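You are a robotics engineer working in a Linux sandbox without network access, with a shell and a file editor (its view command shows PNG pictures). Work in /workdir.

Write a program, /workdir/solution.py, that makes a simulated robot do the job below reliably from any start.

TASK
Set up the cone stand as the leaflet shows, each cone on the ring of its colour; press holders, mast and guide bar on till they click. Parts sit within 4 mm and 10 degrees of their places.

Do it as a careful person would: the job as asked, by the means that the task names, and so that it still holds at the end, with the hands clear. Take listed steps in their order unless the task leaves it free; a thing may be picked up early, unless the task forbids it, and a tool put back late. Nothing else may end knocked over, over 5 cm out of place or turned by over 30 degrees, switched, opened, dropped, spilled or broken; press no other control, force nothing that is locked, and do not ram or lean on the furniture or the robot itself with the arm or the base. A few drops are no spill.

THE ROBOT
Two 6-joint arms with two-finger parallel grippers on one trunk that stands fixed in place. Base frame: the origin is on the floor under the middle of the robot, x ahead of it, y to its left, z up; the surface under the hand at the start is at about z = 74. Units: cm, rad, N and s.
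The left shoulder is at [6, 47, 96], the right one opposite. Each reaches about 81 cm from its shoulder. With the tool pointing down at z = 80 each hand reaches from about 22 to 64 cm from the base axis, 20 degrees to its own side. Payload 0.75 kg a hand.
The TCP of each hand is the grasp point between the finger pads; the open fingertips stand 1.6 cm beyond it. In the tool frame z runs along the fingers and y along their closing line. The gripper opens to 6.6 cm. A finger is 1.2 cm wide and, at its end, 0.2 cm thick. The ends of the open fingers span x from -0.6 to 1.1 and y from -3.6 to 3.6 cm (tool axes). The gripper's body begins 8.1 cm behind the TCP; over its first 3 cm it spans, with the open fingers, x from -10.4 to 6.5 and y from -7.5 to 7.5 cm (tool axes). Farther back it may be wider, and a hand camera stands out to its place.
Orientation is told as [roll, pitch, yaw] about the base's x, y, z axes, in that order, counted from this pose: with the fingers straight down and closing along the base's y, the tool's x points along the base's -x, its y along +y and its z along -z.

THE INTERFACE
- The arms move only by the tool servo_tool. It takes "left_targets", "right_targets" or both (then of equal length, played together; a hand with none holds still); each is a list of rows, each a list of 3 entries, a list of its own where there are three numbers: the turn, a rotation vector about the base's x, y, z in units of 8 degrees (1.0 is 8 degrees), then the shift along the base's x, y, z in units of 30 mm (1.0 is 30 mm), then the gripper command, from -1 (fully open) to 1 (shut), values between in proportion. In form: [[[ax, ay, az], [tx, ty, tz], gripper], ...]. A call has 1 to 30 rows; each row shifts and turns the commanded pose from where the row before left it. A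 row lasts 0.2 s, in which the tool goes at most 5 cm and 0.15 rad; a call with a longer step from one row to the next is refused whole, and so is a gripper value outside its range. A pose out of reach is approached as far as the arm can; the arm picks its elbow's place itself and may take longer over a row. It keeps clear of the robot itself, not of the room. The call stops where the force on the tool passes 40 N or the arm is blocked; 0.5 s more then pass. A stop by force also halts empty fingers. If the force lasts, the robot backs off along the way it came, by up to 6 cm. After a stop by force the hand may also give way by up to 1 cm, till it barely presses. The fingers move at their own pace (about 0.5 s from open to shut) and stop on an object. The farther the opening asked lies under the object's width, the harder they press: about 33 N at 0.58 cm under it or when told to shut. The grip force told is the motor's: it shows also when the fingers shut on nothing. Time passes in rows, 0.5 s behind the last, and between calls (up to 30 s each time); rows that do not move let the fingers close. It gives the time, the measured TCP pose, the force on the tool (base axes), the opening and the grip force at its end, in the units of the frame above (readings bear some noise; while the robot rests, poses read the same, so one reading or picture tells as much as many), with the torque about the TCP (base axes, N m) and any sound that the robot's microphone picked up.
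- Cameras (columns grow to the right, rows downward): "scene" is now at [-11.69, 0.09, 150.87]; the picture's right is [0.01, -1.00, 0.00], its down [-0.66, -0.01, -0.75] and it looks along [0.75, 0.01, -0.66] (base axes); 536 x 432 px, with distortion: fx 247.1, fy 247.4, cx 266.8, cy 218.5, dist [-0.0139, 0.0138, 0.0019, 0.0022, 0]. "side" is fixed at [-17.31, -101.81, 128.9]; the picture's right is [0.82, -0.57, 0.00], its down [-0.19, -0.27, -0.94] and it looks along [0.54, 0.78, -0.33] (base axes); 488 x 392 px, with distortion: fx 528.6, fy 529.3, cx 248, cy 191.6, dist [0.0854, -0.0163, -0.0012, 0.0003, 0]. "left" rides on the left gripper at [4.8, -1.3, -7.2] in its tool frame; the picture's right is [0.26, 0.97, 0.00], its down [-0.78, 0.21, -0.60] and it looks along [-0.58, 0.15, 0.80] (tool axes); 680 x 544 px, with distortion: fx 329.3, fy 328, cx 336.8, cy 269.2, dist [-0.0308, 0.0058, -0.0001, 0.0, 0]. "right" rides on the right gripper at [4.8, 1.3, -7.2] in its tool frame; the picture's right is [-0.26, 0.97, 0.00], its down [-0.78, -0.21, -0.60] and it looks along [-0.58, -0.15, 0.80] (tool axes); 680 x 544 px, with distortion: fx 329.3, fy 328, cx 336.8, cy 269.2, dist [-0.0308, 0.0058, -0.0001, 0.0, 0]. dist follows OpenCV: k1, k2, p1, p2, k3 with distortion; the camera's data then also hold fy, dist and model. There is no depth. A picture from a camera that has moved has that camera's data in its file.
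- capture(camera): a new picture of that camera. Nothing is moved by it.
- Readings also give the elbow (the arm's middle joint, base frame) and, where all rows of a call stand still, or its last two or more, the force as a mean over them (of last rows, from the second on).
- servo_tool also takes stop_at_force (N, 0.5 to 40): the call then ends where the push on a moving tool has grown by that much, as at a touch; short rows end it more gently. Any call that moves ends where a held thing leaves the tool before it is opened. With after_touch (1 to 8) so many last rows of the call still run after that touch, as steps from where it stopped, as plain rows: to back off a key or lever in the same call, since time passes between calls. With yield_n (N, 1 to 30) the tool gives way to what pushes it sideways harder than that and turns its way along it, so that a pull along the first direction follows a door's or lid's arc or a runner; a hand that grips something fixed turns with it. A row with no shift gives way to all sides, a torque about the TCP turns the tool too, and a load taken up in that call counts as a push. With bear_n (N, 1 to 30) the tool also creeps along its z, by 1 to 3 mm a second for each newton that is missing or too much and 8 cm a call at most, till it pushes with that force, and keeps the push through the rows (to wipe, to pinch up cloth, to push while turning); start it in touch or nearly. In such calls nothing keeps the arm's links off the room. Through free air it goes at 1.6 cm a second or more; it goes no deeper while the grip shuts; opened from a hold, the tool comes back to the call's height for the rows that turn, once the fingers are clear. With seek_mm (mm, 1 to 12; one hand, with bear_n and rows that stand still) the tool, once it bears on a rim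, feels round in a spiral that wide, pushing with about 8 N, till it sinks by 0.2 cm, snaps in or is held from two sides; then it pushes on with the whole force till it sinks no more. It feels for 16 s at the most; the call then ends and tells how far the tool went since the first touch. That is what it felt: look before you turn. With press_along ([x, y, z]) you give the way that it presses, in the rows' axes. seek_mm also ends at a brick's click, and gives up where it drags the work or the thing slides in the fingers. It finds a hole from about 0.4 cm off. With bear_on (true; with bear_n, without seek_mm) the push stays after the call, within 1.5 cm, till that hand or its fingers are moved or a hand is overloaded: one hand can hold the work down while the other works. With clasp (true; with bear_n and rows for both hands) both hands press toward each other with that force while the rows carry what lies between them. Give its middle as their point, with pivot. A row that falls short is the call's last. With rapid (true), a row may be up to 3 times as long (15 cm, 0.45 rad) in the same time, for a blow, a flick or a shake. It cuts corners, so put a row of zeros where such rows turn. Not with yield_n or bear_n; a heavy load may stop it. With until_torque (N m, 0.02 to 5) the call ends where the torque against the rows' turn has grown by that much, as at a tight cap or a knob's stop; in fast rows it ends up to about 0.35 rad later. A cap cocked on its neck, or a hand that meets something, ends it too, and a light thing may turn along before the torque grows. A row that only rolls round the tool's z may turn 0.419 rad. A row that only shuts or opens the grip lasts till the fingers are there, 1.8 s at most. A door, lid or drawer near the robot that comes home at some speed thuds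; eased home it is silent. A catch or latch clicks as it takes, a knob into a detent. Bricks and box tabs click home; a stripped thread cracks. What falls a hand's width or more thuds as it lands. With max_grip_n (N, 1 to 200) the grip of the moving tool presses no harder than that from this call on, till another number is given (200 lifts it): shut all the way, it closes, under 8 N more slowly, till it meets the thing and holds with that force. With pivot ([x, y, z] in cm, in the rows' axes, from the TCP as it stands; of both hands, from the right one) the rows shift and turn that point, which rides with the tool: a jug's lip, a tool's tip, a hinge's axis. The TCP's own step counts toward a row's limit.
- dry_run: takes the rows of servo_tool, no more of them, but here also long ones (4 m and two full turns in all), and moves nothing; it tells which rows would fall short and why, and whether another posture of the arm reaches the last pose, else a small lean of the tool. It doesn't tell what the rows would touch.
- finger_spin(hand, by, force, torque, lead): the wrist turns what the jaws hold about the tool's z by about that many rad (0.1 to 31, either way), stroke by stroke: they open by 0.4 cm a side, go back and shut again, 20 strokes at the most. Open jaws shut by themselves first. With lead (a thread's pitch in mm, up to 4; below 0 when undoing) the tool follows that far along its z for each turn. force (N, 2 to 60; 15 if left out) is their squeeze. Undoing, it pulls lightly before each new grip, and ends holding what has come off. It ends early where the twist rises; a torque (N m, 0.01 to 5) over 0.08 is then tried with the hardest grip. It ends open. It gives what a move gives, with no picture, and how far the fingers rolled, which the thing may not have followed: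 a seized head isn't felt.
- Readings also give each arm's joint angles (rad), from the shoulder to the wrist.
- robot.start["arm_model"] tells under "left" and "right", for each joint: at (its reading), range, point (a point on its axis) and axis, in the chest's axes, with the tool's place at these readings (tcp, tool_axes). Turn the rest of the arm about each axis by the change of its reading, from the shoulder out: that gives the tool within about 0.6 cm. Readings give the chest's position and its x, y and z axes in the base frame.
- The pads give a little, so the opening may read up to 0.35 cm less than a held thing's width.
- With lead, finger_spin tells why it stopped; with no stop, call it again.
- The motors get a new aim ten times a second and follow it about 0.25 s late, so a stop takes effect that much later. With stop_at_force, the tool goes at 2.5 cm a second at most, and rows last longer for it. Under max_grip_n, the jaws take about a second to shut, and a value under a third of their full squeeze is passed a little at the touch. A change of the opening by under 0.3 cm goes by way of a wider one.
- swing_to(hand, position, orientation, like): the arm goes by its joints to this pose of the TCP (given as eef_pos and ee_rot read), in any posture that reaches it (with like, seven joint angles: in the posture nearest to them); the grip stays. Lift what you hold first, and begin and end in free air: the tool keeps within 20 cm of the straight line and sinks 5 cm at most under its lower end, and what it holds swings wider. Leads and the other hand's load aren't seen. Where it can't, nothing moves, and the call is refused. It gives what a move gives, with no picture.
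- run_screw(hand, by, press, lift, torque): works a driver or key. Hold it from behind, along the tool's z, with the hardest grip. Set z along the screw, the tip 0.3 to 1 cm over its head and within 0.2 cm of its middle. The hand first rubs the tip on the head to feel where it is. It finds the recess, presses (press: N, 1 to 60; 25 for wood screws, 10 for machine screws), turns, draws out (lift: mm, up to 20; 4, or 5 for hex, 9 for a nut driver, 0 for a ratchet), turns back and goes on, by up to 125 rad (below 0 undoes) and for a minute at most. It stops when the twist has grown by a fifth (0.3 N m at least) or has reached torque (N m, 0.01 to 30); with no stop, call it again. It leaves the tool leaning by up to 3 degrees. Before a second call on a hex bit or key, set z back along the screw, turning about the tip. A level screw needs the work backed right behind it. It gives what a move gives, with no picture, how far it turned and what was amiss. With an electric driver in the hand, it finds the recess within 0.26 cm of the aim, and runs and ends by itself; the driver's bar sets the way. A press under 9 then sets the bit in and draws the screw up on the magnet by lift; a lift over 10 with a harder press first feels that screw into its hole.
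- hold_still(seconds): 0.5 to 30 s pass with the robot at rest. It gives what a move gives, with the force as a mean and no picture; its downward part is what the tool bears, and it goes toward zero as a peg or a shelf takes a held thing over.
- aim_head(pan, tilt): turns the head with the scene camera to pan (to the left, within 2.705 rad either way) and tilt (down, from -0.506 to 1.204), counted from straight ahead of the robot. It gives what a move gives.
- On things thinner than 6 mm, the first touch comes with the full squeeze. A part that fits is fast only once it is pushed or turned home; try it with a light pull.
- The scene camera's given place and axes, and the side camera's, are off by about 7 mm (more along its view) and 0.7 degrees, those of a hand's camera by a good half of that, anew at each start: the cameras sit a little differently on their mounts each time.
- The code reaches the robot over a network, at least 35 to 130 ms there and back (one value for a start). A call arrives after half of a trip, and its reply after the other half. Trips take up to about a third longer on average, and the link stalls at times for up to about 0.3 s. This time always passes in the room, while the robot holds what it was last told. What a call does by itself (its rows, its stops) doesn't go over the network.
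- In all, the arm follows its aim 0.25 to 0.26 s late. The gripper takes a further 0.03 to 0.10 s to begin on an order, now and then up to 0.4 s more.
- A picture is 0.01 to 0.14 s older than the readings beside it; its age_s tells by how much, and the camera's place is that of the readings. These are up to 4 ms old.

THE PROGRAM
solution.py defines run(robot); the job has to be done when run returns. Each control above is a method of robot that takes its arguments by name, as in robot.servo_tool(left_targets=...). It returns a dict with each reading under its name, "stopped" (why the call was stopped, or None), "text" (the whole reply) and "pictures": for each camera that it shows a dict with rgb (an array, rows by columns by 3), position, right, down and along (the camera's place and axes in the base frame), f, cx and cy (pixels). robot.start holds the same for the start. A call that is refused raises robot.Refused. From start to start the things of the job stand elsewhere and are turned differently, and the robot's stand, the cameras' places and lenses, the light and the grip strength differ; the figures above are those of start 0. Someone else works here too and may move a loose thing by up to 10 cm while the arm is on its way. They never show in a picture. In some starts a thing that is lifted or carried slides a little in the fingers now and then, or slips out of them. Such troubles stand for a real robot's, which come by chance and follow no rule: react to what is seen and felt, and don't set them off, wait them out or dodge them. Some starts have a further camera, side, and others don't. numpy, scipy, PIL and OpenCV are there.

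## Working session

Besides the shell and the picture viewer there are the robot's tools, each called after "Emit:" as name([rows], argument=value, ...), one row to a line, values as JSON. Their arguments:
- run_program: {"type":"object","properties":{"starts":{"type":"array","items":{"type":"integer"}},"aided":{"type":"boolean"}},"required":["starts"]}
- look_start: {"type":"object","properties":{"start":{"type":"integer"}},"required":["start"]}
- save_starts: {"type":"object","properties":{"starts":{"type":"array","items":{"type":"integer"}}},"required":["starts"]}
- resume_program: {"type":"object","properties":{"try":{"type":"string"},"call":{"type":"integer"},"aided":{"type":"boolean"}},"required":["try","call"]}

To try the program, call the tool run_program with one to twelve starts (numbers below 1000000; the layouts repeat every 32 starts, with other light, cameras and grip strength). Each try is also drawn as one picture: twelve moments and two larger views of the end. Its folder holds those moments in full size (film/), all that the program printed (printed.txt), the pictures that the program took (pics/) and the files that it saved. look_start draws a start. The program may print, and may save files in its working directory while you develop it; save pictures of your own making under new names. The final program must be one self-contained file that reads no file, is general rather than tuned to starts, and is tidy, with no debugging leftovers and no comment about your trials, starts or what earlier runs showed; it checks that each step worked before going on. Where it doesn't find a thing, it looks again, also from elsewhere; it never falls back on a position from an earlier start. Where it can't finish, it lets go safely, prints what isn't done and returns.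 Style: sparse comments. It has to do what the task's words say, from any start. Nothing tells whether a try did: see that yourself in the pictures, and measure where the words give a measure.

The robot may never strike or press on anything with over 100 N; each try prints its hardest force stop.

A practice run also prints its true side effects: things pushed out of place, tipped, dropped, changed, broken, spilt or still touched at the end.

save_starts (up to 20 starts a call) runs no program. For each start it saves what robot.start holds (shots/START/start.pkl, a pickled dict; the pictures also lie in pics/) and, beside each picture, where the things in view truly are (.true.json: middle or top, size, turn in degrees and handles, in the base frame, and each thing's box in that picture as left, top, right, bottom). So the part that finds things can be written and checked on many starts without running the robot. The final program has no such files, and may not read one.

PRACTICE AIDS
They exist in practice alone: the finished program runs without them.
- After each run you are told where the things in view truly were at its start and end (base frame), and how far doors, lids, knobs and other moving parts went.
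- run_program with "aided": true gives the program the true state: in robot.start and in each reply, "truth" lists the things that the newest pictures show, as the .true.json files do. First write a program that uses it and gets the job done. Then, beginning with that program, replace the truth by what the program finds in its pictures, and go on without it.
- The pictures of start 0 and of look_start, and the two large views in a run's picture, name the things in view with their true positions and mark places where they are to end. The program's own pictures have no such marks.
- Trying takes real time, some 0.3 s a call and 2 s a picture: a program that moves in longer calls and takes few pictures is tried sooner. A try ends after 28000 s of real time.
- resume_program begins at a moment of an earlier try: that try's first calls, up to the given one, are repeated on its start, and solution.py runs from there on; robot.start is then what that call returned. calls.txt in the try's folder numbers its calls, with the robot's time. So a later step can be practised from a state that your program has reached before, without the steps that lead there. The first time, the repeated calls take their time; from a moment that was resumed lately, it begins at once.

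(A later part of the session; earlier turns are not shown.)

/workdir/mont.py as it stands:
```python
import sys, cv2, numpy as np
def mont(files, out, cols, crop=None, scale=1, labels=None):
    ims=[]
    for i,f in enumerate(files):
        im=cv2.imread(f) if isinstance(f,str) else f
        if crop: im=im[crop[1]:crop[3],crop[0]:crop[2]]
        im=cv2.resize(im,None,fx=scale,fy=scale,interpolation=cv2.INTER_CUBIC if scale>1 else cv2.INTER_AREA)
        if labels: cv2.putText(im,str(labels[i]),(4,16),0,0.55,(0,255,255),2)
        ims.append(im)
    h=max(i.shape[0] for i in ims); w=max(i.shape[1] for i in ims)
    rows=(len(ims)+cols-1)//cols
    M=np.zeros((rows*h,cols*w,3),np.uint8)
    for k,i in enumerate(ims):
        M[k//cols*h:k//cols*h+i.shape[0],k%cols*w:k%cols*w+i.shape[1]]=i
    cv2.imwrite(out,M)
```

View /workdir/v/a.png

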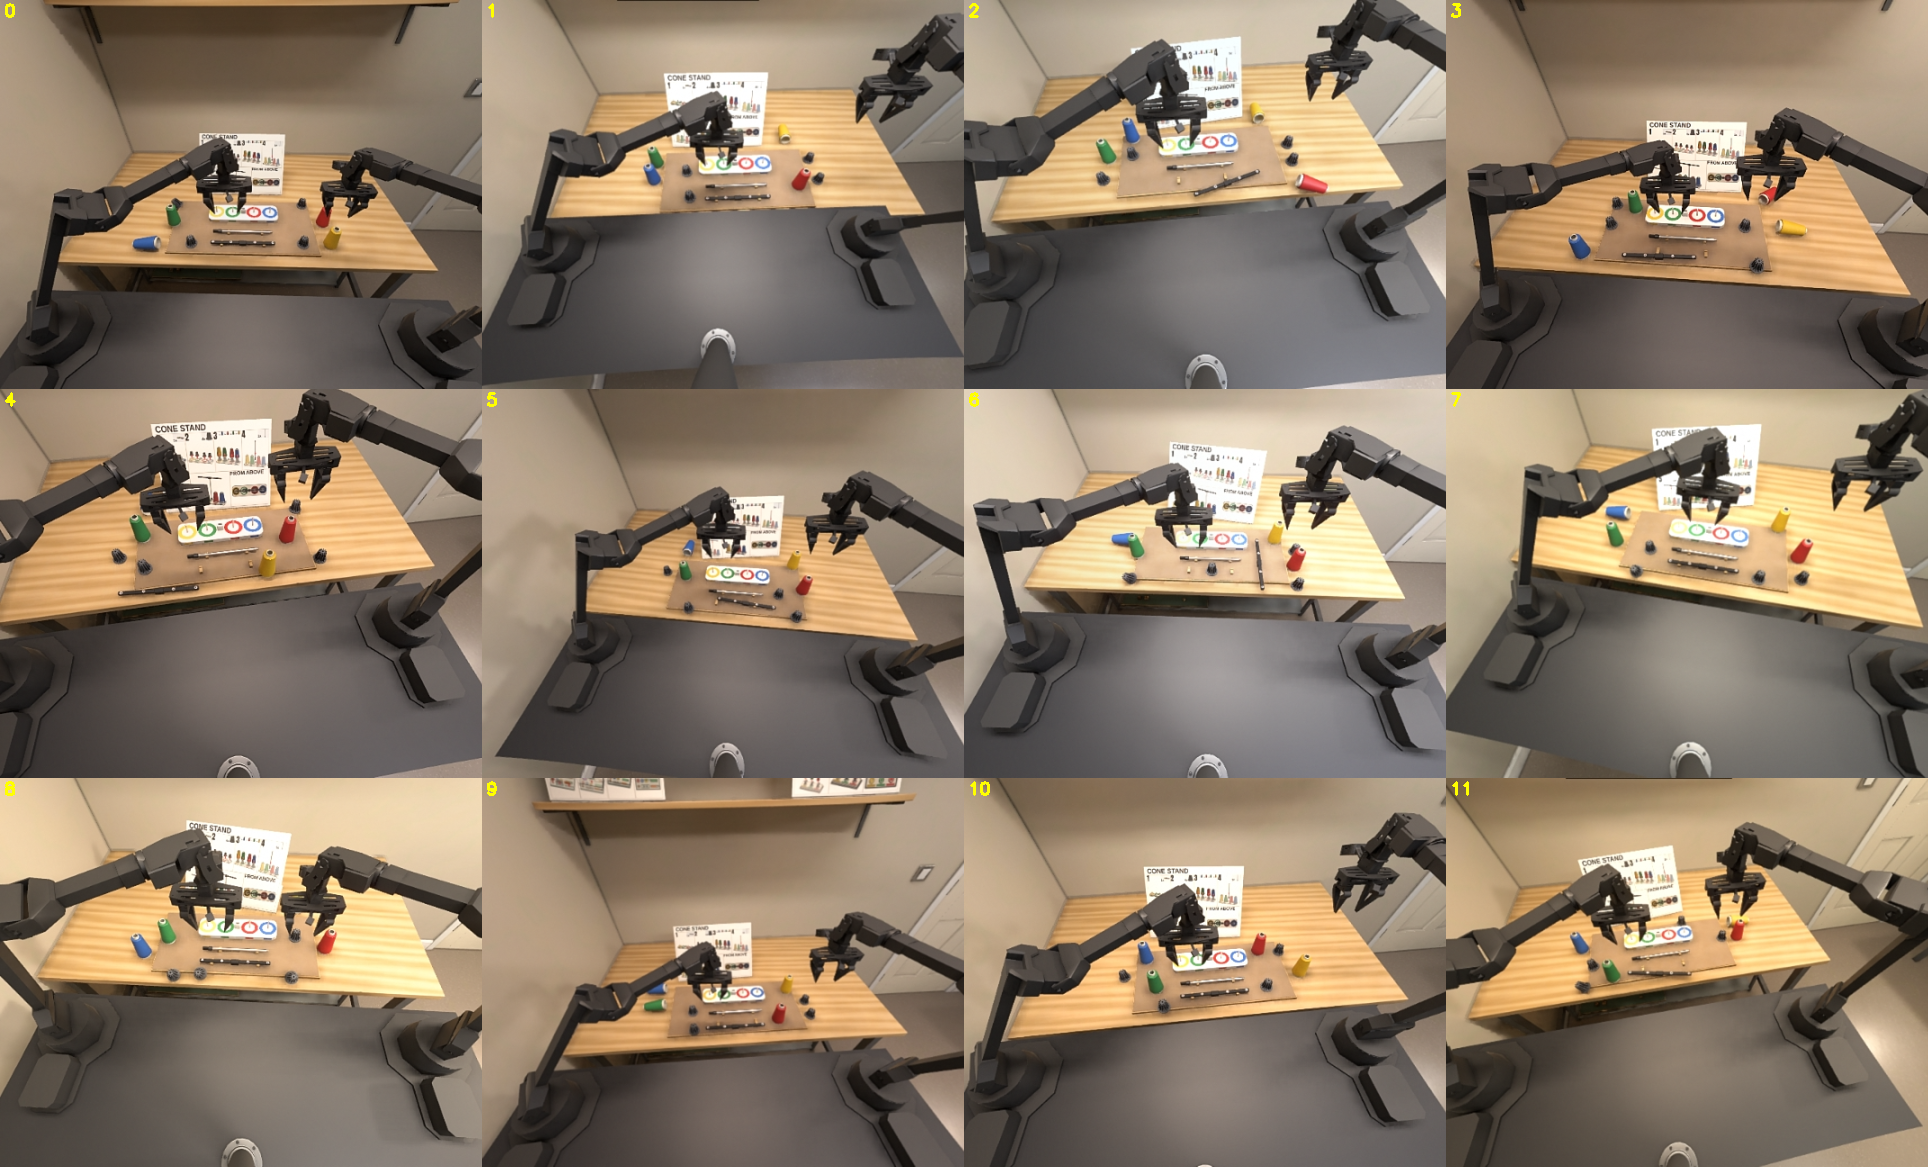

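```bash
cd /workdir; python3 -c "
from mont import *
mont([f'shots/{i}/pics/000_scene.png' for i in range(12,32)],'v/a.png',5,labels=list(range(12,32)),scale=0.75)
"
python3 - <<'E'
import json,pickle
for s in range(32):
    T={}
    d=pickle.load(open(f'/workdir/shots/{s}/start.pkl','rb'))
    for c in ['scene','left','right','side']:
        try: dd=json.load(open(f'/workdir/shots/{s}/pics/000_{c}.true.json'))
        except: continue
        for t in dd['things']: T[(t['name'],tuple(t['centre']))]=t
    o=f"{s} {list(d['pictures'])[3:]} "
    for k in sorted(T):
        t=T[k]
        if s>=16:
            if t['name']=='cone holder': o+=f"H{t['centre']}t{t['tilt']} "
            if t['name']=='overlock cone': o+=f"C{t['centre']}"+(f"y{t['yaw']}t{t['tilt']} " if t['tilt'] else ' ')
            if t['name']=='guide bar': o+=f"G{t['centre']}y{t['yaw']}t{t['tilt']} "
            if t['name']=='stand base': o+=f"B{t['centre']}y{t['yaw']} "
            if t['name']=='stand mast': o+=f"M{t['centre']} "
    p=d['pictures']
    print(o, p['scene']['position'],p['scene']['f'],p['scene']['rgb'].shape,p['left']['f'],p['left']['rgb'].shape,p['right']['f'])
E
```

```text
0 ['side']  [-1.1690e+01  9.0000e-02  1.5087e+02] 247.1 (432, 536, 3) 329.3 (544, 680, 3) 329.3
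1 ['side']  [-13.59  -0.34 148.29] 231.0 (432, 536, 3) 329.3 (544, 680, 3) 329.3
2 ['side']  [-13.56  -0.72 148.34] 266.5 (432, 536, 3) 329.3 (544, 680, 3) 329.3
3 ['side']  [-12.08   0.43 150.19] 266.1 (432, 536, 3) 329.3 (544, 680, 3) 329.3
4 ['side']  [-13.6   -1.05 148.36] 284.2 (432, 536, 3) 329.3 (544, 680, 3) 329.3
5 ['side']  [-12.8    0.85 149.22] 215.3 (432, 536, 3) 329.3 (544, 680, 3) 329.3
6 ['side']  [-13.18   0.38 148.72] 251.3 (432, 536, 3) 329.3 (544, 680, 3) 329.3
7 ['side']  [-13.68   1.36 148.32] 265.4 (432, 536, 3) 329.3 (544, 680, 3) 329.3
8 ['side']  [-13.49   0.38 148.39] 267.5 (432, 536, 3) 329.3 (544, 680, 3) 329.3
9 ['side']  [-11.74  -0.57 150.8 ] 213.9 (432, 536, 3) 329.3 (544, 680, 3) 329.3
10 ['side']  [-12.86  -0.86 149.14] 248.7 (432, 536, 3) 329.3 (544, 680, 3) 329.3
11 ['side']  [-13.32  -1.45 148.72] 238.7 (432, 536, 3) 329.3 (544, 680, 3) 329.3
12 ['side']  [-1.2500e+01  7.0000e-02  1.4956e+02] 276.0 (432, 536, 3) 329.3 (544, 680, 3) 329.3
13 ['side']  [-13.31   1.17 148.67] 273.9 (432, 536, 3) 329.3 (544, 680, 3) 329.3
14 ['side']  [-1.2860e+01  1.3000e-01  1.4908e+02] 203.1 (432, 536, 3) 329.3 (544, 680, 3) 329.3
15 ['side']  [-12.63   1.09 149.47] 259.9 (432, 536, 3) 329.3 (544, 680, 3) 329.3
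16 ['side'] H[30.2, 30.2, 76.7]t18 H[37.3, -17.8, 77.4]t0 H[40.0, 18.4, 77.4]t0 H[48.1, -23.4, 77.4]t0 G[36.7, 0.5, 76.3]y-90.0t0 C[39.3, 37.3, 79.3] C[46.9, -40.2, 76.4]y176.0t96 C[56.4, -29.4, 80.6] C[58.8, 28.3, 80.6] B[53.0, 0.5, 78.3]y-90.0 M[42.5, 0.6, 76.6]  [-12.17  -0.64 150.07] 231.4 (432, 536, 3) 329.3 (544, 680, 3) 329.3
17 ['side'] H[33.6, -15.8, 77.4]t0 H[35.0, 24.7, 77.4]t0 H[37.0, 36.6, 76.1]t0 H[45.1, -23.2, 77.4]t0 G[31.4, 4.3, 75.0]y85.0t4 C[46.1, -30.3, 80.6] C[48.3, 34.5, 79.3] C[57.0, -29.3, 80.6] C[59.9, 28.3, 80.6] B[53.0, 0.5, 78.3]y-90.0 M[42.5, 0.6, 76.6]  [-1.233e+01  8.000e-02  1.498e+02] 239.0 (432, 536, 3) 329.3 (544, 680, 3) 329.3
18 ['side'] H[30.6, 7.4, 76.8]t21 H[44.7, -29.6, 76.1]t0 H[57.9, 35.3, 77.4]t0 H[65.0, -21.2, 76.7]t17 G[36.7, 5.5, 76.3]y-90.0t0 C[34.8, -18.9, 80.6] C[35.7, 30.6, 80.6] C[47.3, 34.5, 80.6] C[54.3, -28.9, 79.3] B[53.0, 5.5, 78.3]y-90.0 M[42.5, 5.6, 76.6]  [-11.74   1.51 151.01] 204.5 (432, 536, 3) 329.3 (544, 680, 3) 329.3
19 ['side'] H[30.4, -4.7, 76.8]t20 H[30.5, 17.0, 76.8]t21 H[33.2, 33.8, 77.4]t0 H[64.4, -22.9, 76.8]t21 G[36.7, 5.5, 76.3]y-90.0t0 C[32.6, -16.9, 80.6] C[43.2, 31.0, 80.6] C[56.9, -21.1, 80.6] C[65.5, 33.1, 79.3] B[53.0, 5.5, 78.3]y-90.0 M[42.5, 5.6, 76.6]  [-12.28  -0.26 149.87] 217.5 (432, 536, 3) 329.3 (544, 680, 3) 329.3
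20 ['side'] H[30.7, -22.6, 77.4]t0 H[33.3, 33.5, 76.8]t20 H[37.4, -36.1, 76.1]t0 H[55.3, 30.8, 77.4]t0 G[28.9, 10.8, 76.1]y-70.0t0 C[28.8, -13.6, 80.6] C[42.8, 27.3, 80.6] C[49.7, -38.6, 76.4]y-1.0t96 C[53.0, 22.0, 80.6] B[48.0, 0.5, 78.3]y-90.0 M[37.5, 0.6, 76.6]  [-12.82  -0.32 149.14] 282.4 (432, 536, 3) 329.3 (544, 680, 3) 329.3
21 ['side'] H[35.4, 9.0, 76.8]t20 H[39.0, -27.3, 77.4]t0 H[41.9, -17.2, 77.4]t0 H[48.1, 37.4, 76.1]t0 G[41.7, 0.5, 76.3]y-90.0t0 C[40.6, 19.1, 80.6] C[49.6, -24.2, 80.6] C[53.6, 27.3, 80.6] C[62.3, -28.9, 80.6] B[58.0, 0.5, 78.3]y-90.0 M[47.5, 0.6, 76.6]  [-11.99  -0.26 150.32] 284.2 (432, 536, 3) 329.3 (544, 680, 3) 329.3
22 ['side'] H[30.5, 24.4, 76.8]t20 H[34.9, -35.3, 77.4]t0 H[39.6, -24.9, 77.4]t0 H[55.9, 27.8, 77.0]t28 G[36.7, -4.5, 76.3]y-90.0t0 C[44.7, 31.0, 79.3] C[51.5, -33.0, 80.6] C[56.4, 18.6, 80.6] C[61.3, -31.9, 80.6] B[53.0, -4.5, 78.3]y-90.0 M[42.5, -4.4, 76.6]  [-12.54  -0.22 149.5 ] 207.2 (432, 536, 3) 329.3 (544, 680, 3) 329.3
23 ['side'] H[30.4, -0.2, 76.8]t20 H[31.0, 36.2, 76.9]t25 H[39.1, -27.7, 76.8]t19 H[49.1, 38.4, 76.8]t21 G[36.7, 5.5, 76.3]y-90.0t0 C[37.8, -14.1, 80.6] C[40.1, 32.9, 80.6] C[58.1, 33.1, 80.6] C[59.7, -19.2, 80.6] B[53.0, 5.5, 78.3]y-90.0 M[42.5, 5.6, 76.6]  [-12.67   0.   149.33] 270.0 (432, 536, 3) 329.3 (544, 680, 3) 329.3
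24 ['side'] H[31.1, 24.5, 76.9]t26 H[39.8, -18.2, 77.4]t0 H[61.0, 25.6, 77.4]t0 H[64.0, -24.6, 76.9]t26 G[36.7, 5.5, 76.3]y-90.0t0 C[51.1, -17.2, 80.6] C[52.3, 33.0, 80.6] C[52.8, -34.7, 76.4]y177.0t96 C[69.8, 36.9, 76.3]y-87.0t96 B[53.0, 5.5, 78.3]y-90.0 M[42.5, 5.6, 76.6]  [-12.61   0.16 149.41] 263.2 (432, 536, 3) 329.3 (544, 680, 3) 329.3
25 ['side'] H[33.1, -29.9, 77.4]t0 H[33.1, 28.9, 77.4]t0 H[45.0, -34.7, 76.1]t0 H[46.6, 22.0, 77.4]t0 G[36.7, 0.5, 76.3]y-90.0t0 C[41.0, -18.0, 80.6] C[44.0, 37.1, 79.3] C[57.0, 29.1, 80.6] C[58.0, -21.0, 80.6] B[53.0, 0.5, 78.3]y-90.0 M[42.5, 0.6, 76.6]  [-11.76   0.58 150.76] 241.5 (432, 536, 3) 329.3 (544, 680, 3) 329.3
26 ['side'] H[31.0, -35.1, 76.9]t25 H[37.0, -27.0, 77.4]t0 H[38.9, 20.4, 77.4]t0 H[40.0, 12.9, 77.4]t0 G[30.2, 10.1, 74.9]y-90.0t0 C[43.2, 29.8, 79.3] C[49.4, -35.2, 80.6] C[61.3, 21.5, 80.6] C[61.8, -33.2, 80.6] B[53.0, -4.5, 78.3]y-90.0 M[42.5, -4.4, 76.6]  [-12.46  -0.73 149.66] 273.8 (432, 536, 3) 329.3 (544, 680, 3) 329.3
27 ['side'] H[34.9, -13.1, 77.4]t0 H[35.7, -30.1, 76.1]t0 H[37.0, 22.6, 77.4]t0 H[37.3, 36.4, 77.4]t0 G[36.7, 5.5, 76.3]y-90.0t0 C[49.4, 40.8, 79.3] C[50.7, -35.1, 76.4]y-174.0t96 C[59.7, 32.1, 80.6] C[70.1, -25.7, 76.4]y141.0t96 B[53.0, 5.5, 78.3]y-90.0 M[42.5, 5.6, 76.6]  [-1.2120e+01  9.0000e-02  1.5011e+02] 268.0 (432, 536, 3) 329.3 (544, 680, 3) 329.3
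28 ['side'] H[32.8, -7.0, 77.4]t0 H[38.5, 33.4, 77.4]t0 H[51.9, -11.3, 77.4]t0 H[61.9, 40.0, 77.4]t0 G[31.6, 12.8, 74.9]y-90.0t0 C[44.5, -24.1, 79.3] C[50.2, 45.7, 79.3] C[54.5, 31.4, 80.6] C[70.4, -16.3, 76.4]y92.0t96 B[53.0, 10.5, 78.3]y-90.0 M[42.5, 10.6, 76.6]  [-13.43   0.73 148.48] 206.3 (432, 536, 3) 329.3 (544, 680, 3) 329.3
29 ['side'] H[32.6, 32.0, 77.4]t0 H[33.4, -22.0, 77.4]t0 H[45.4, -16.7, 77.4]t0 H[54.7, 27.2, 77.4]t0 G[28.9, 8.2, 74.8]y-85.0t180 C[47.8, -34.9, 76.4]y43.0t96 C[51.3, 34.8, 80.6] C[59.9, 45.3, 76.4]y90.0t96 C[70.7, -21.8, 76.3]y-105.0t96 B[53.0, 5.5, 78.3]y-90.0 M[42.5, 5.6, 76.6]  [-12.52  -0.45 149.53] 235.4 (432, 536, 3) 329.3 (544, 680, 3) 329.3
30 ['side'] H[30.4, -12.4, 76.8]t20 H[30.4, 15.9, 76.8]t20 H[35.0, -24.9, 77.4]t0 H[46.4, 41.3, 76.1]t0 G[36.7, 5.5, 76.3]y-90.0t0 C[43.2, -30.0, 79.3] C[43.2, 23.7, 80.6] C[58.8, -24.5, 80.6] C[60.4, 32.2, 80.6] B[53.0, 5.5, 78.3]y-90.0 M[42.5, 5.6, 76.6]  [-11.99   1.48 150.54] 252.5 (432, 536, 3) 329.3 (544, 680, 3) 329.3
31 ['side'] H[30.5, -13.6, 77.4]t0 H[38.9, 27.5, 77.4]t0 H[45.6, 38.7, 76.8]t19 H[54.9, -26.8, 77.0]t28 G[31.7, 5.5, 76.3]y-90.0t0 C[32.5, -24.5, 80.6] C[37.0, 40.4, 79.3] C[43.3, -35.2, 76.4]y20.0t96 C[67.7, 34.5, 76.4]y-91.0t96 B[48.0, 5.5, 78.3]y-90.0 M[37.5, 5.6, 76.6]  [-12.14   0.73 150.14] 251.1 (432, 536, 3) 329.3 (544, 680, 3) 329.3
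```

View /workdir/v/a.png

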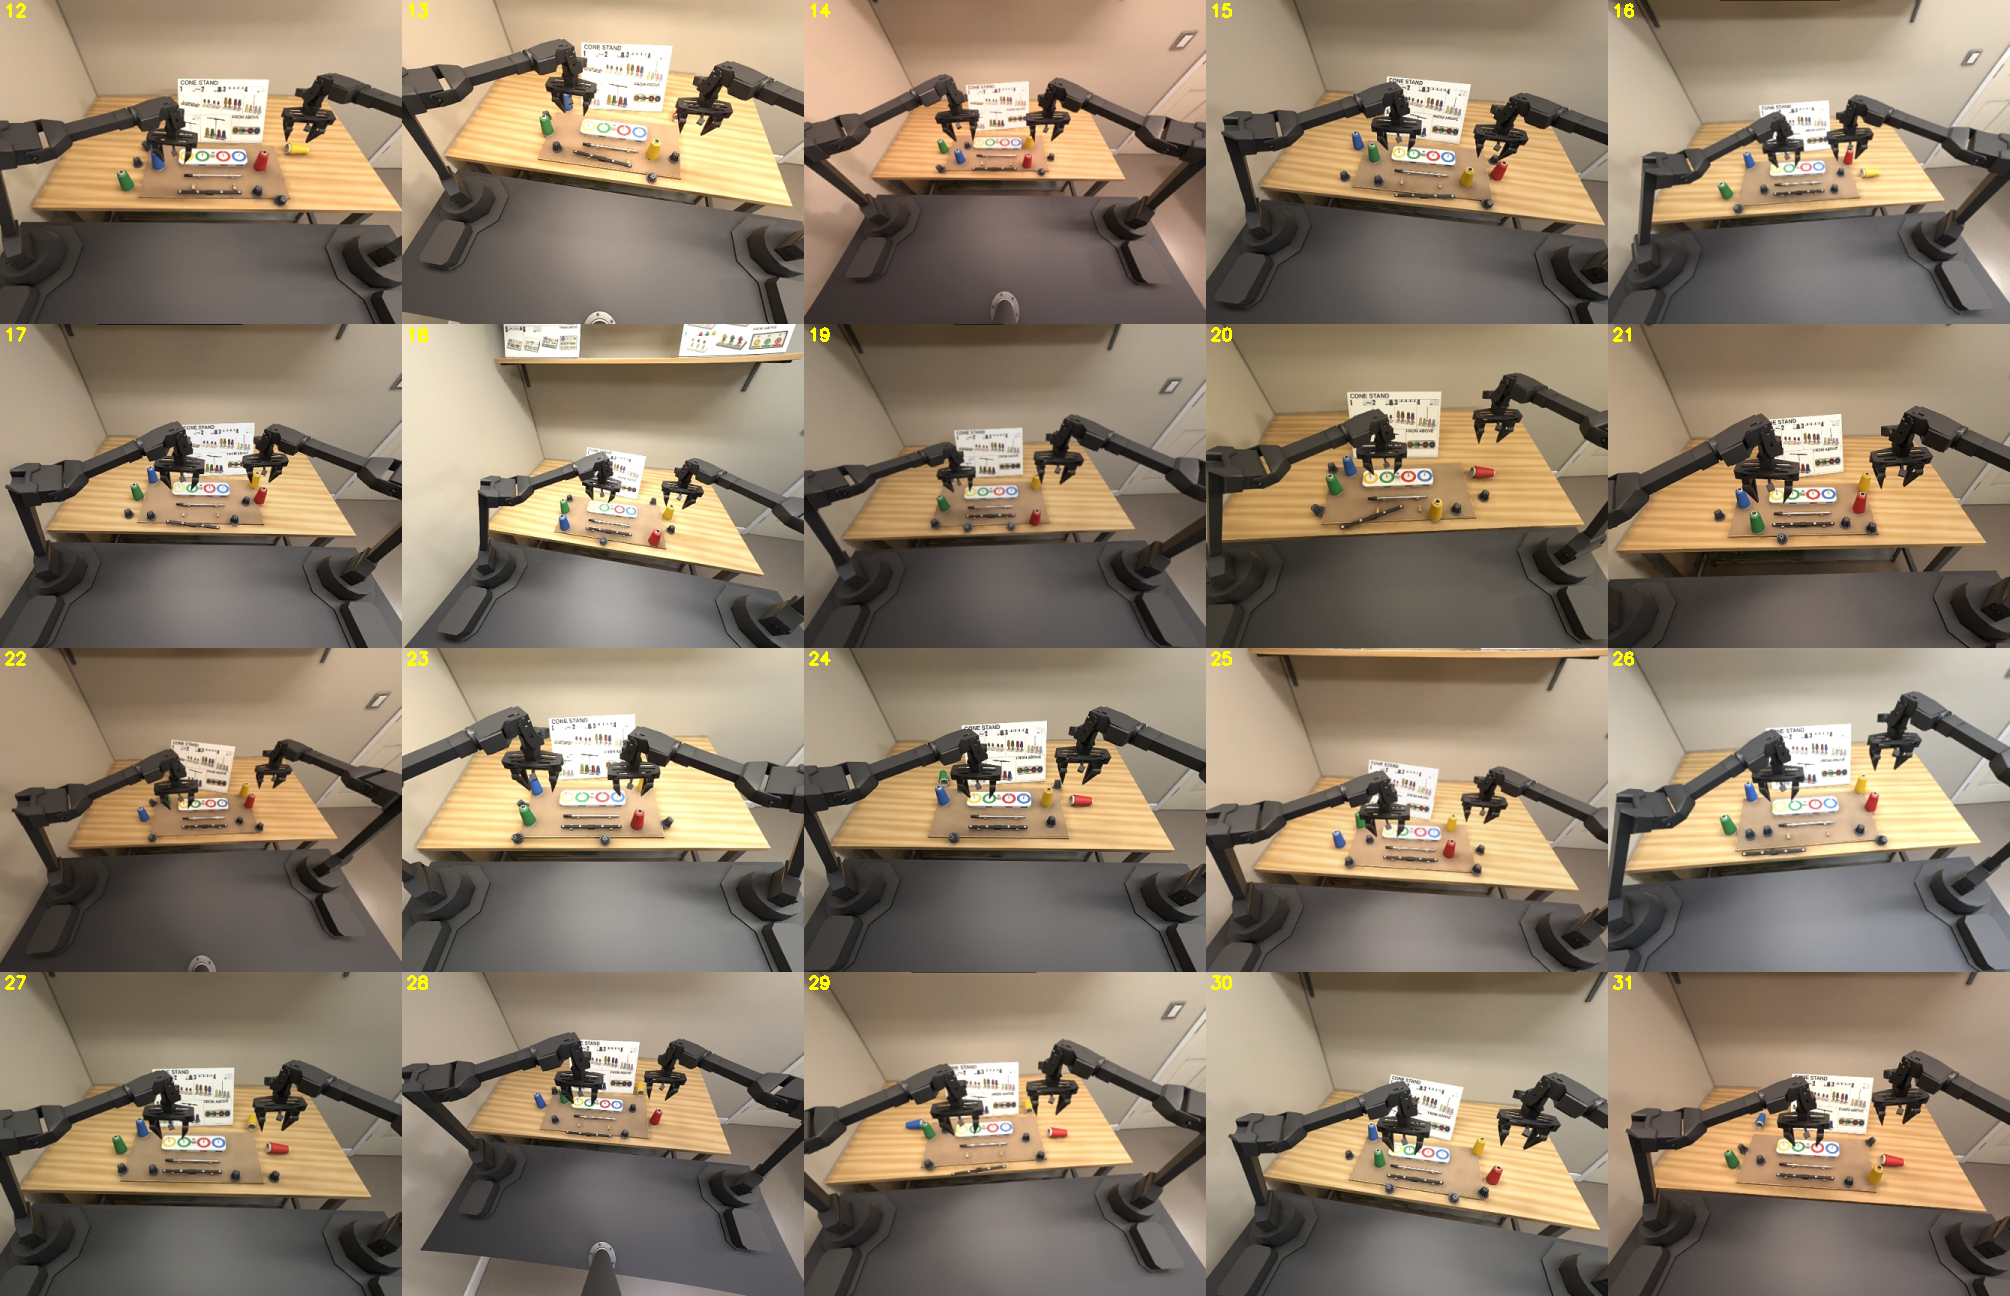

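Emit:
look_start(start=4)

```text
clock: 0.0
left_eef_pos: [34.63, 6.51, 99.8]
left_ee_rot: [0.014, 0.011, -0.003]
left_contact_force: [0.8, 1.3, -0.4]
left_torque: [-0.03, -0.04, -0.01]
left_finger_gap: 6.65
left_finger_force: 0.0
left_joint angles: [0.955, 0.513, 0.0, 1.04, 0.002, 1.606, 0.951]
left_elbow: [17.49, 30.96, 119.21]
right_eef_pos: [35.04, -22.64, 105.54]
right_ee_rot: [-0.009, 0.012, 0.004]
right_contact_force: [0.6, -0.4, 0.7]
right_torque: [0.0, 0.01, 0.01]
right_finger_gap: 6.58
right_finger_force: 0.0
right_joint angles: [0.698, 0.077, 0.0, 1.492, 0.002, 1.588, 0.693]
right_elbow: [12.39, -41.57, 125.44]
chest position: [-0.02, -0.0, 96.0]
chest axes: [[1.0, 0.0, 0.0], [0.0, 1.0, 0.0], [0.0, 0.0, 1.0]]
head pan, tilt: [-0.148, 1.033]
pictures: runs/003_start4/pics/000_scene.png, runs/003_start4/pics/000_right.png, runs/003_start4/pics/000_left.png, runs/003_start4/pics/000_side.png
```

View /workdir/runs/003_start4/pics/000_left.png

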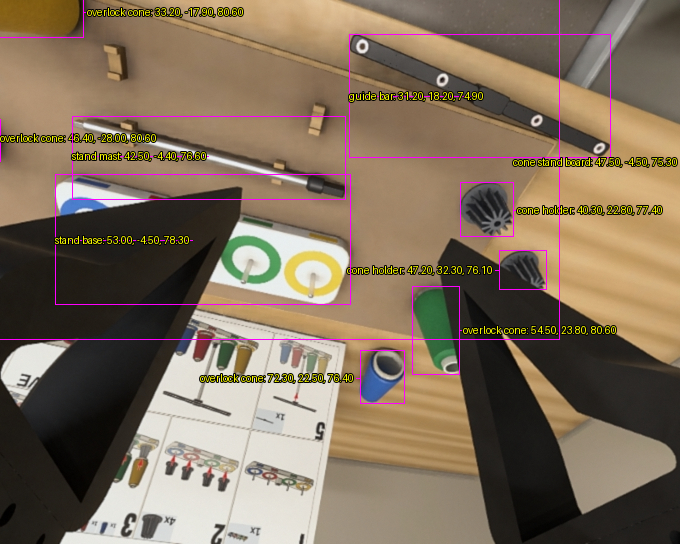

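View /workdir/runs/003_start4/pics/000_scene.png

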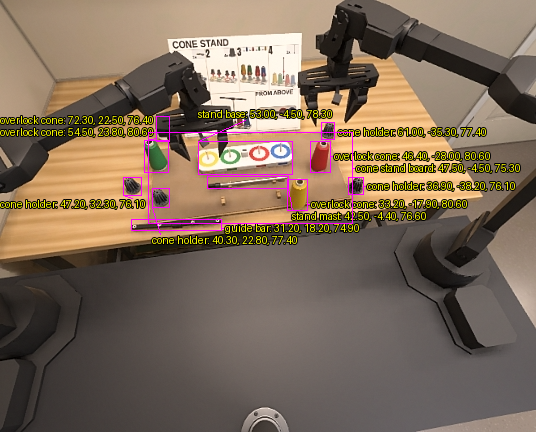

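```bash
cd /workdir; python3 -c "
from mont import *
ims=[cv2.rotate(cv2.imread(f'shots/{i}/pics/000_left.png'),cv2.ROTATE_180) for i in [1,2,3,5,9,10]]
mont(ims,'v/a.png',3,labels=[1,2,3,5,9,10])
"; ls runs runs/*
```

```text
runs:
003_start4

runs/003_start4:
pics
```

View /workdir/v/a.png

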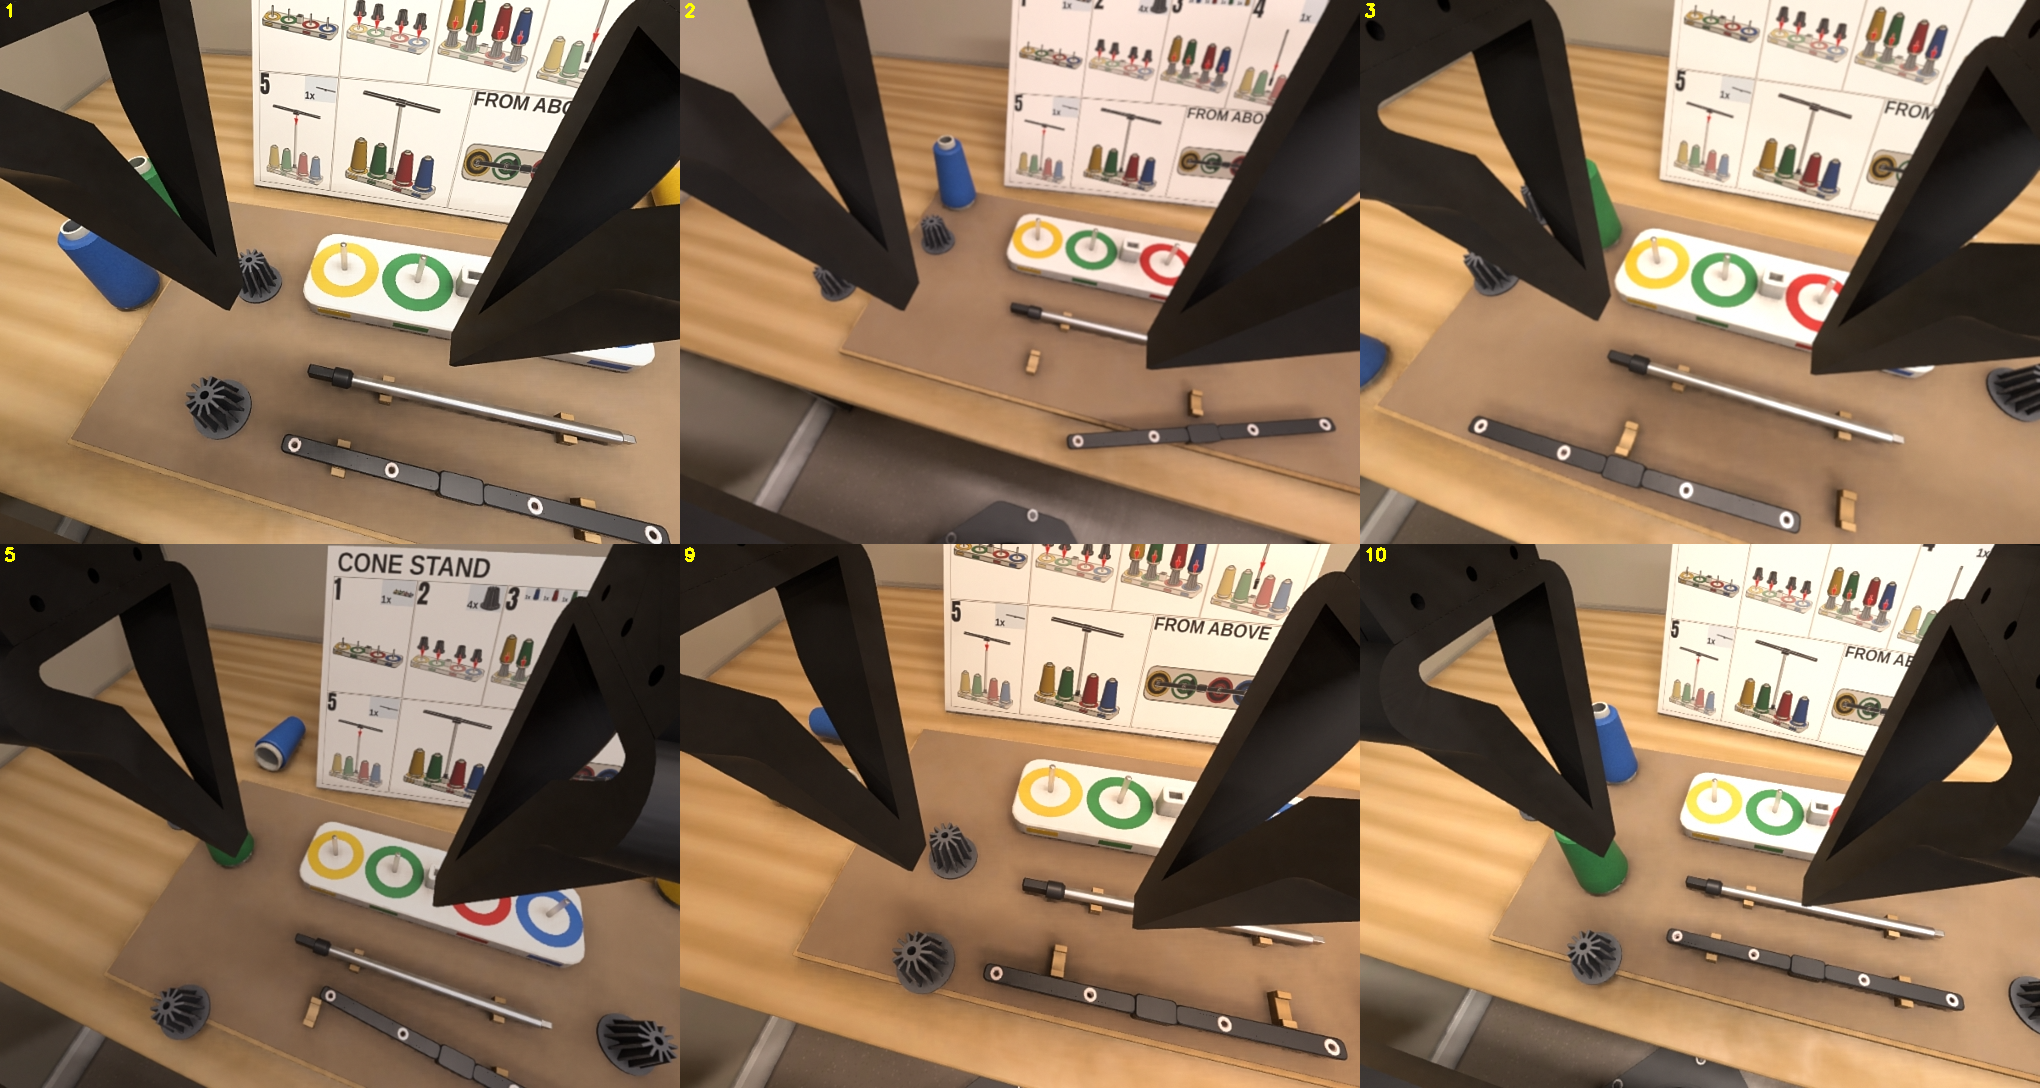

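```bash
cd /workdir; cat > base0.py <<'E'
import numpy as np, cv2, pickle, time
from scipy.spatial.transform import Rotation as Rot
np.set_printoptions(precision=2,suppress=True,linewidth=160)
R0=np.diag([-1.,1,-1])
def rv(v): return Rot.from_rotvec(v).as_matrix()
def lg(R): return Rot.from_matrix(R).as_rotvec()
def ori(az,tilt,roll=0):
    a,t,r=np.radians([az,tilt,roll])
    return rv([0,0,a])@rv([0,-t,0])@R0@rv([0,0,r])
class Bot:
    def __init__(s,robot):
        s.r=robot; s.last=robot.start; s.g={'left':-1,'right':-1}
        s.cmd={h:s.pose(h) for h in s.g}; s.log=[]
    def pose(s,h):
        return np.array(s.last[h+'_eef_pos'],float), Rot.from_euler('xyz',s.last[h+'_ee_rot']).as_matrix()@R0
    def rows(s,h,p,R,g,step=3.0,ast=0.13):
        p0,Rc=s.cmd[h]; d=np.array(p)-p0; w=lg(R@Rc.T)
        n=int(max(1,np.ceil(np.linalg.norm(d)/step),np.ceil(np.linalg.norm(w)/ast)))
        return [[list(w/n/np.radians(8)),list(d/n/3),g]]*n
    def move(s,h,p=None,R=None,g=None,step=3.0,hold=0,**kw):
        if p is None: p=s.cmd[h][0]
        if R is None: R=s.cmd[h][1]
        if g is not None: s.g[h]=g
        rows=s.rows(h,p,R,s.g[h],step)+[[[0,0,0],[0,0,0],s.g[h]]]*hold
        for i in range(0,len(rows),30):
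            s.last=s.r.servo_tool(**{h+'_targets':rows[i:i+30]},**kw)
        s.cmd[h]=(np.array(p,float),R)
        pm,Rm=s.pose(h)
        print(h,'t',s.last['clock'],'cmd',s.cmd[h][0],'err',pm-p,np.degrees(lg(Rm@R.T)),'F',s.last[h+'_contact_force'],'gap',s.last[h+'_finger_gap'],s.last['stopped'])
        return s.last
    def cap(s,c,tag=''):
        r=s.r.capture(camera=c); 
        s.log.append(dict(tag=tag,cam=c,pic=dict(r['pictures'][c]),rd={k:v for k,v in s.last.items() if k!='pictures'},truth=r.get('truth')))
        return r
    def save(s,n='log.pkl'): pickle.dump(s.log,open(n,'wb'))
E
cat > e1.py <<'E'
def run(robot):
    b=Bot(robot)
    r=b.move('left',[36,15,104]); print(r['text']); print(r.keys(), list(r['pictures']))
    r=b.cap('left'); print(r['text']); print(r.keys())
    print(robot.dry_run(left_targets=[[[0,0,0],[8,-5,-4],-1]]))
    b.move('left',[48,10,100],ori(-10,35)); b.cap('left','leaflet')
    b.move('left',[56,8,100],ori(-15,40)); b.cap('left','leaflet')
    b.move('left',[50,12,92],ori(-30,10)); b.cap('left','base')
    b.move('left',[52,5,87],ori(-30,20)); b.cap('left','base')
    b.move('left',[45,12,88],ori(-20,0)); b.cap('left','mast')
    b.move('left',[46,12,81],ori(-10,0)); b.cap('left','mast')
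    b.move('left',[44,12,90],ori(-10,0));
    b.move('left',[41,21.5,86],ori(0,0)); b.cap('left','holder')
    b.move('left',[41,21.5,82],ori(0,0)); b.cap('left','holder')
    b.move('left',[41,21.5,92],ori(0,0)); b.cap('left','holder')
    b.move('left',[40,33,90],ori(70,0)); b.cap('left','cone')
    b.move('left',[40,33,85],ori(80,20)); b.cap('left','cone')
    b.move('left',[35,35,100],ori(0,0));
    b.move('right',[42,-12,95],ori(10,0)); b.cap('right','mast')
    b.move('right',[46,-12,82],ori(10,0)); b.cap('right','mast')
    b.move('right',[41,-3,83],ori(10,0)); b.cap('right','bar')
    b.move('right',[41,-3,95],ori(10,0))
    b.move('right',[50,-34,92],ori(0,0)); b.cap('right','cone')
    b.cap('scene'); b.cap('side')
    r=robot.aim_head(pan=0,tilt=0.9); print(r['text'],list(r['pictures']))
    b.save()
E
cat base0.py e1.py > solution.py
```

```text
(no output)
```

Emit:
run_program(starts=[0], aided=true)

```text
start 0: the program ran to its end; ended at 35 s after 39 calls; force stops 0; side effects: none; picture: runs/004_start0/film.png
truly, at the start (base frame, cm): overlock cone middle [43.2, -35.3, 79.3], turned 91.0 degrees; overlock cone middle [52.7, 30.9, 80.6], turned -54.0 degrees; overlock cone middle [54.6, -34.8, 79.3], turned 179.0 degrees; overlock cone middle [40.7, 39.7, 76.3], turned -165.0 degrees; cone holder middle [64.0, 32.7, 77.0], turned -106.0 degrees; cone holder middle [41.8, 21.5, 77.4], turned 23.0 degrees; cone holder middle [42.5, -24.0, 77.4], turned -57.0 degrees; cone holder middle [65.0, -27.4, 77.4], turned -111.0 degrees; stand mast middle [47.5, 0.6, 76.6], turned -116.0 degrees; guide bar middle [41.7, 0.5, 76.3], turned -90.0 degrees; cone stand board middle [52.5, 0.5, 75.3], turned -90.0 degrees; stand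 base middle [58.0, 0.5, 78.3], turned -90.0 degrees
truly, at the end (base frame, cm): overlock cone middle [43.2, -35.3, 79.3], turned 91.0 degrees; overlock cone middle [52.7, 30.9, 80.6], turned -54.0 degrees; overlock cone middle [54.6, -34.8, 79.3], turned 179.0 degrees; overlock cone middle [40.7, 39.7, 76.3], turned -165.0 degrees; cone holder middle [64.0, 32.7, 77.0], turned -106.0 degrees; cone holder middle [41.8, 21.5, 77.4], turned 23.0 degrees; cone holder middle [42.5, -24.0, 77.4], turned -57.0 degrees; cone holder middle [65.0, -27.4, 77.4], turned -111.0 degrees; stand mast middle [47.5, 0.6, 76.6], turned -116.0 degrees; guide bar middle [41.7, 0.5, 76.3], turned -90.0 degrees; stand base middle [58.0, 0.5, 78.3], turned -90.0 degrees; cone stand board middle [52.5, 0.5, 75.3], turned -90.0 degrees
3.6, -0.4] gap 6.62 None
left t 6.5 cmd [50. 12. 92.] err [-0.19  0.01  0.56] [-1.22  0.14  0.  ] F [-0.9, 1.4, 0.3] gap 6.62 None
left t 7.9 cmd [52.  5. 87.] err [-0.46  0.42 -0.14] [-0.26  1.28 -0.62] F [-4.4, 4.0, -0.1] gap 6.62 None
left t 9.6 cmd [45. 12. 88.] err [-0.28  0.12 -1.07] [ 0.23  0.95 -0.51] F [4.5, -4.6, -1.9] gap 6.62 None
left t 10.9 cmd [46. 12. 81.] err [-0.28  0.07  0.68] [-0.98 -0.29 -0.49] F [1.1, 0.2, 2.4] gap 6.62 None
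left t 12.5 cmd [44. 12. 90.] err [-0.46  0.49 -1.28] [0.54 1.42 0.08] F [0.1, -1.0, -1.5] gap 6.62 None
left t 13.9 cmd [41.  21.5 86. ] err [-0.16  0.12 -0.33] [ 0.23  1.09 -0.29] F [3.3, -2.5, -0.7] gap 6.62 None
left t 15.0 cmd [41.  21.5 82. ] err [0.04 0.   0.89] [-0.69 -0.17 -0.29] F [1.7, 0.2, 1.1] gap 6.62 None
left t 16.5 cmd [41.  21.5 92. ] err [-0.43  0.3  -0.86] [ 0.4   1.49 -0.12] F [0.7, -1.1, -1.5] gap 6.62 None
left t 19.3 cmd [40. 33. 90.] err [-0.15 -0.06  0.15] [ 0.86  0.36 -0.27] F [3.9, -2.1, -0.1] gap 6.62 None
left t 20.6 cmd [40. 33. 85.] err [-0.19  0.1   0.79] [ 0.17 -0.69 -0.42] F [-0.1, 1.5, 0.0] gap 6.62 None
left t 23.9 cmd [ 35.  35. 100.] err [-0.28  0.1  -0.14] [-0.23  0.8   0.12] F [0.3, -0.6, -1.9] gap 6.62 None
right t 25.9 cmd [ 42. -12.  95.] err [-0.05 -0.27 -0.25] [ 0.02 -0.11 -0.09] F [-3.9, -3.7, -1.1] gap 6.61 None
right t 27.6 cmd [ 46. -12.  82.] err [-0.37 -0.32 -0.08] [-0.48  0.44 -0.2 ] F [-3.7, -2.6, 0.6] gap 6.61 None
right t 29.2 cmd [41. -3. 83.] err [-0.26 -0.2  -0.32] [-0.21  0.2   0.14] F [-3.8, -5.6, 0.5] gap 6.61 None
right t 30.7 cmd [41. -3. 95.] err [-0.12 -0.12 -1.95] [-1.41  1.09 -0.02] F [-0.1, -0.2, -2.1] gap 6.61 None
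right t 33.5 cmd [ 50. -34.  92.] err [ 0.   -0.14 -0.88] [-0.17  0.92  0.  ] F [4.8, 1.7, -1.1] gap 6.61 None
clock: 35.1
left_eef_pos: [34.81, 35.07, 100.19]
left_ee_rot: [-0.007, 0.009, 0.002]
left_contact_force: [0.9, -1.3, -1.0]
left_torque: [0.02, -0.03, -0.01]
left_finger_gap: 6.62
left_finger_force: 0.1
left_joint angles: [0.384, -0.131, 0.0, 1.915, 0.012, 1.363, 0.384]
left_elbow: [7.58, 46.33, 126.45]
right_eef_pos: [49.98, -34.12, 91.13]
right_ee_rot: [-0.002, 0.016, 0.002]
right_contact_force: [5.4, 1.6, -0.6]
right_torque: [-0.05, 0.06, 0.01]
right_finger_gap: 6.61
right_finger_force: 0.0
right_joint angles: [0.284, 0.424, 0.0, 1.478, 0.003, 1.255, 0.281]
right_elbow: [23.14, -42.16, 120.98]
chest position: [-0.01, -0.0, 96.0]
chest axes: [[1.0, 0.0, 0.0], [0.0, 1.0, 0.0], [0.0, 0.0, 1.0]]
head pan, tilt: [0.0, 0.901] []
```

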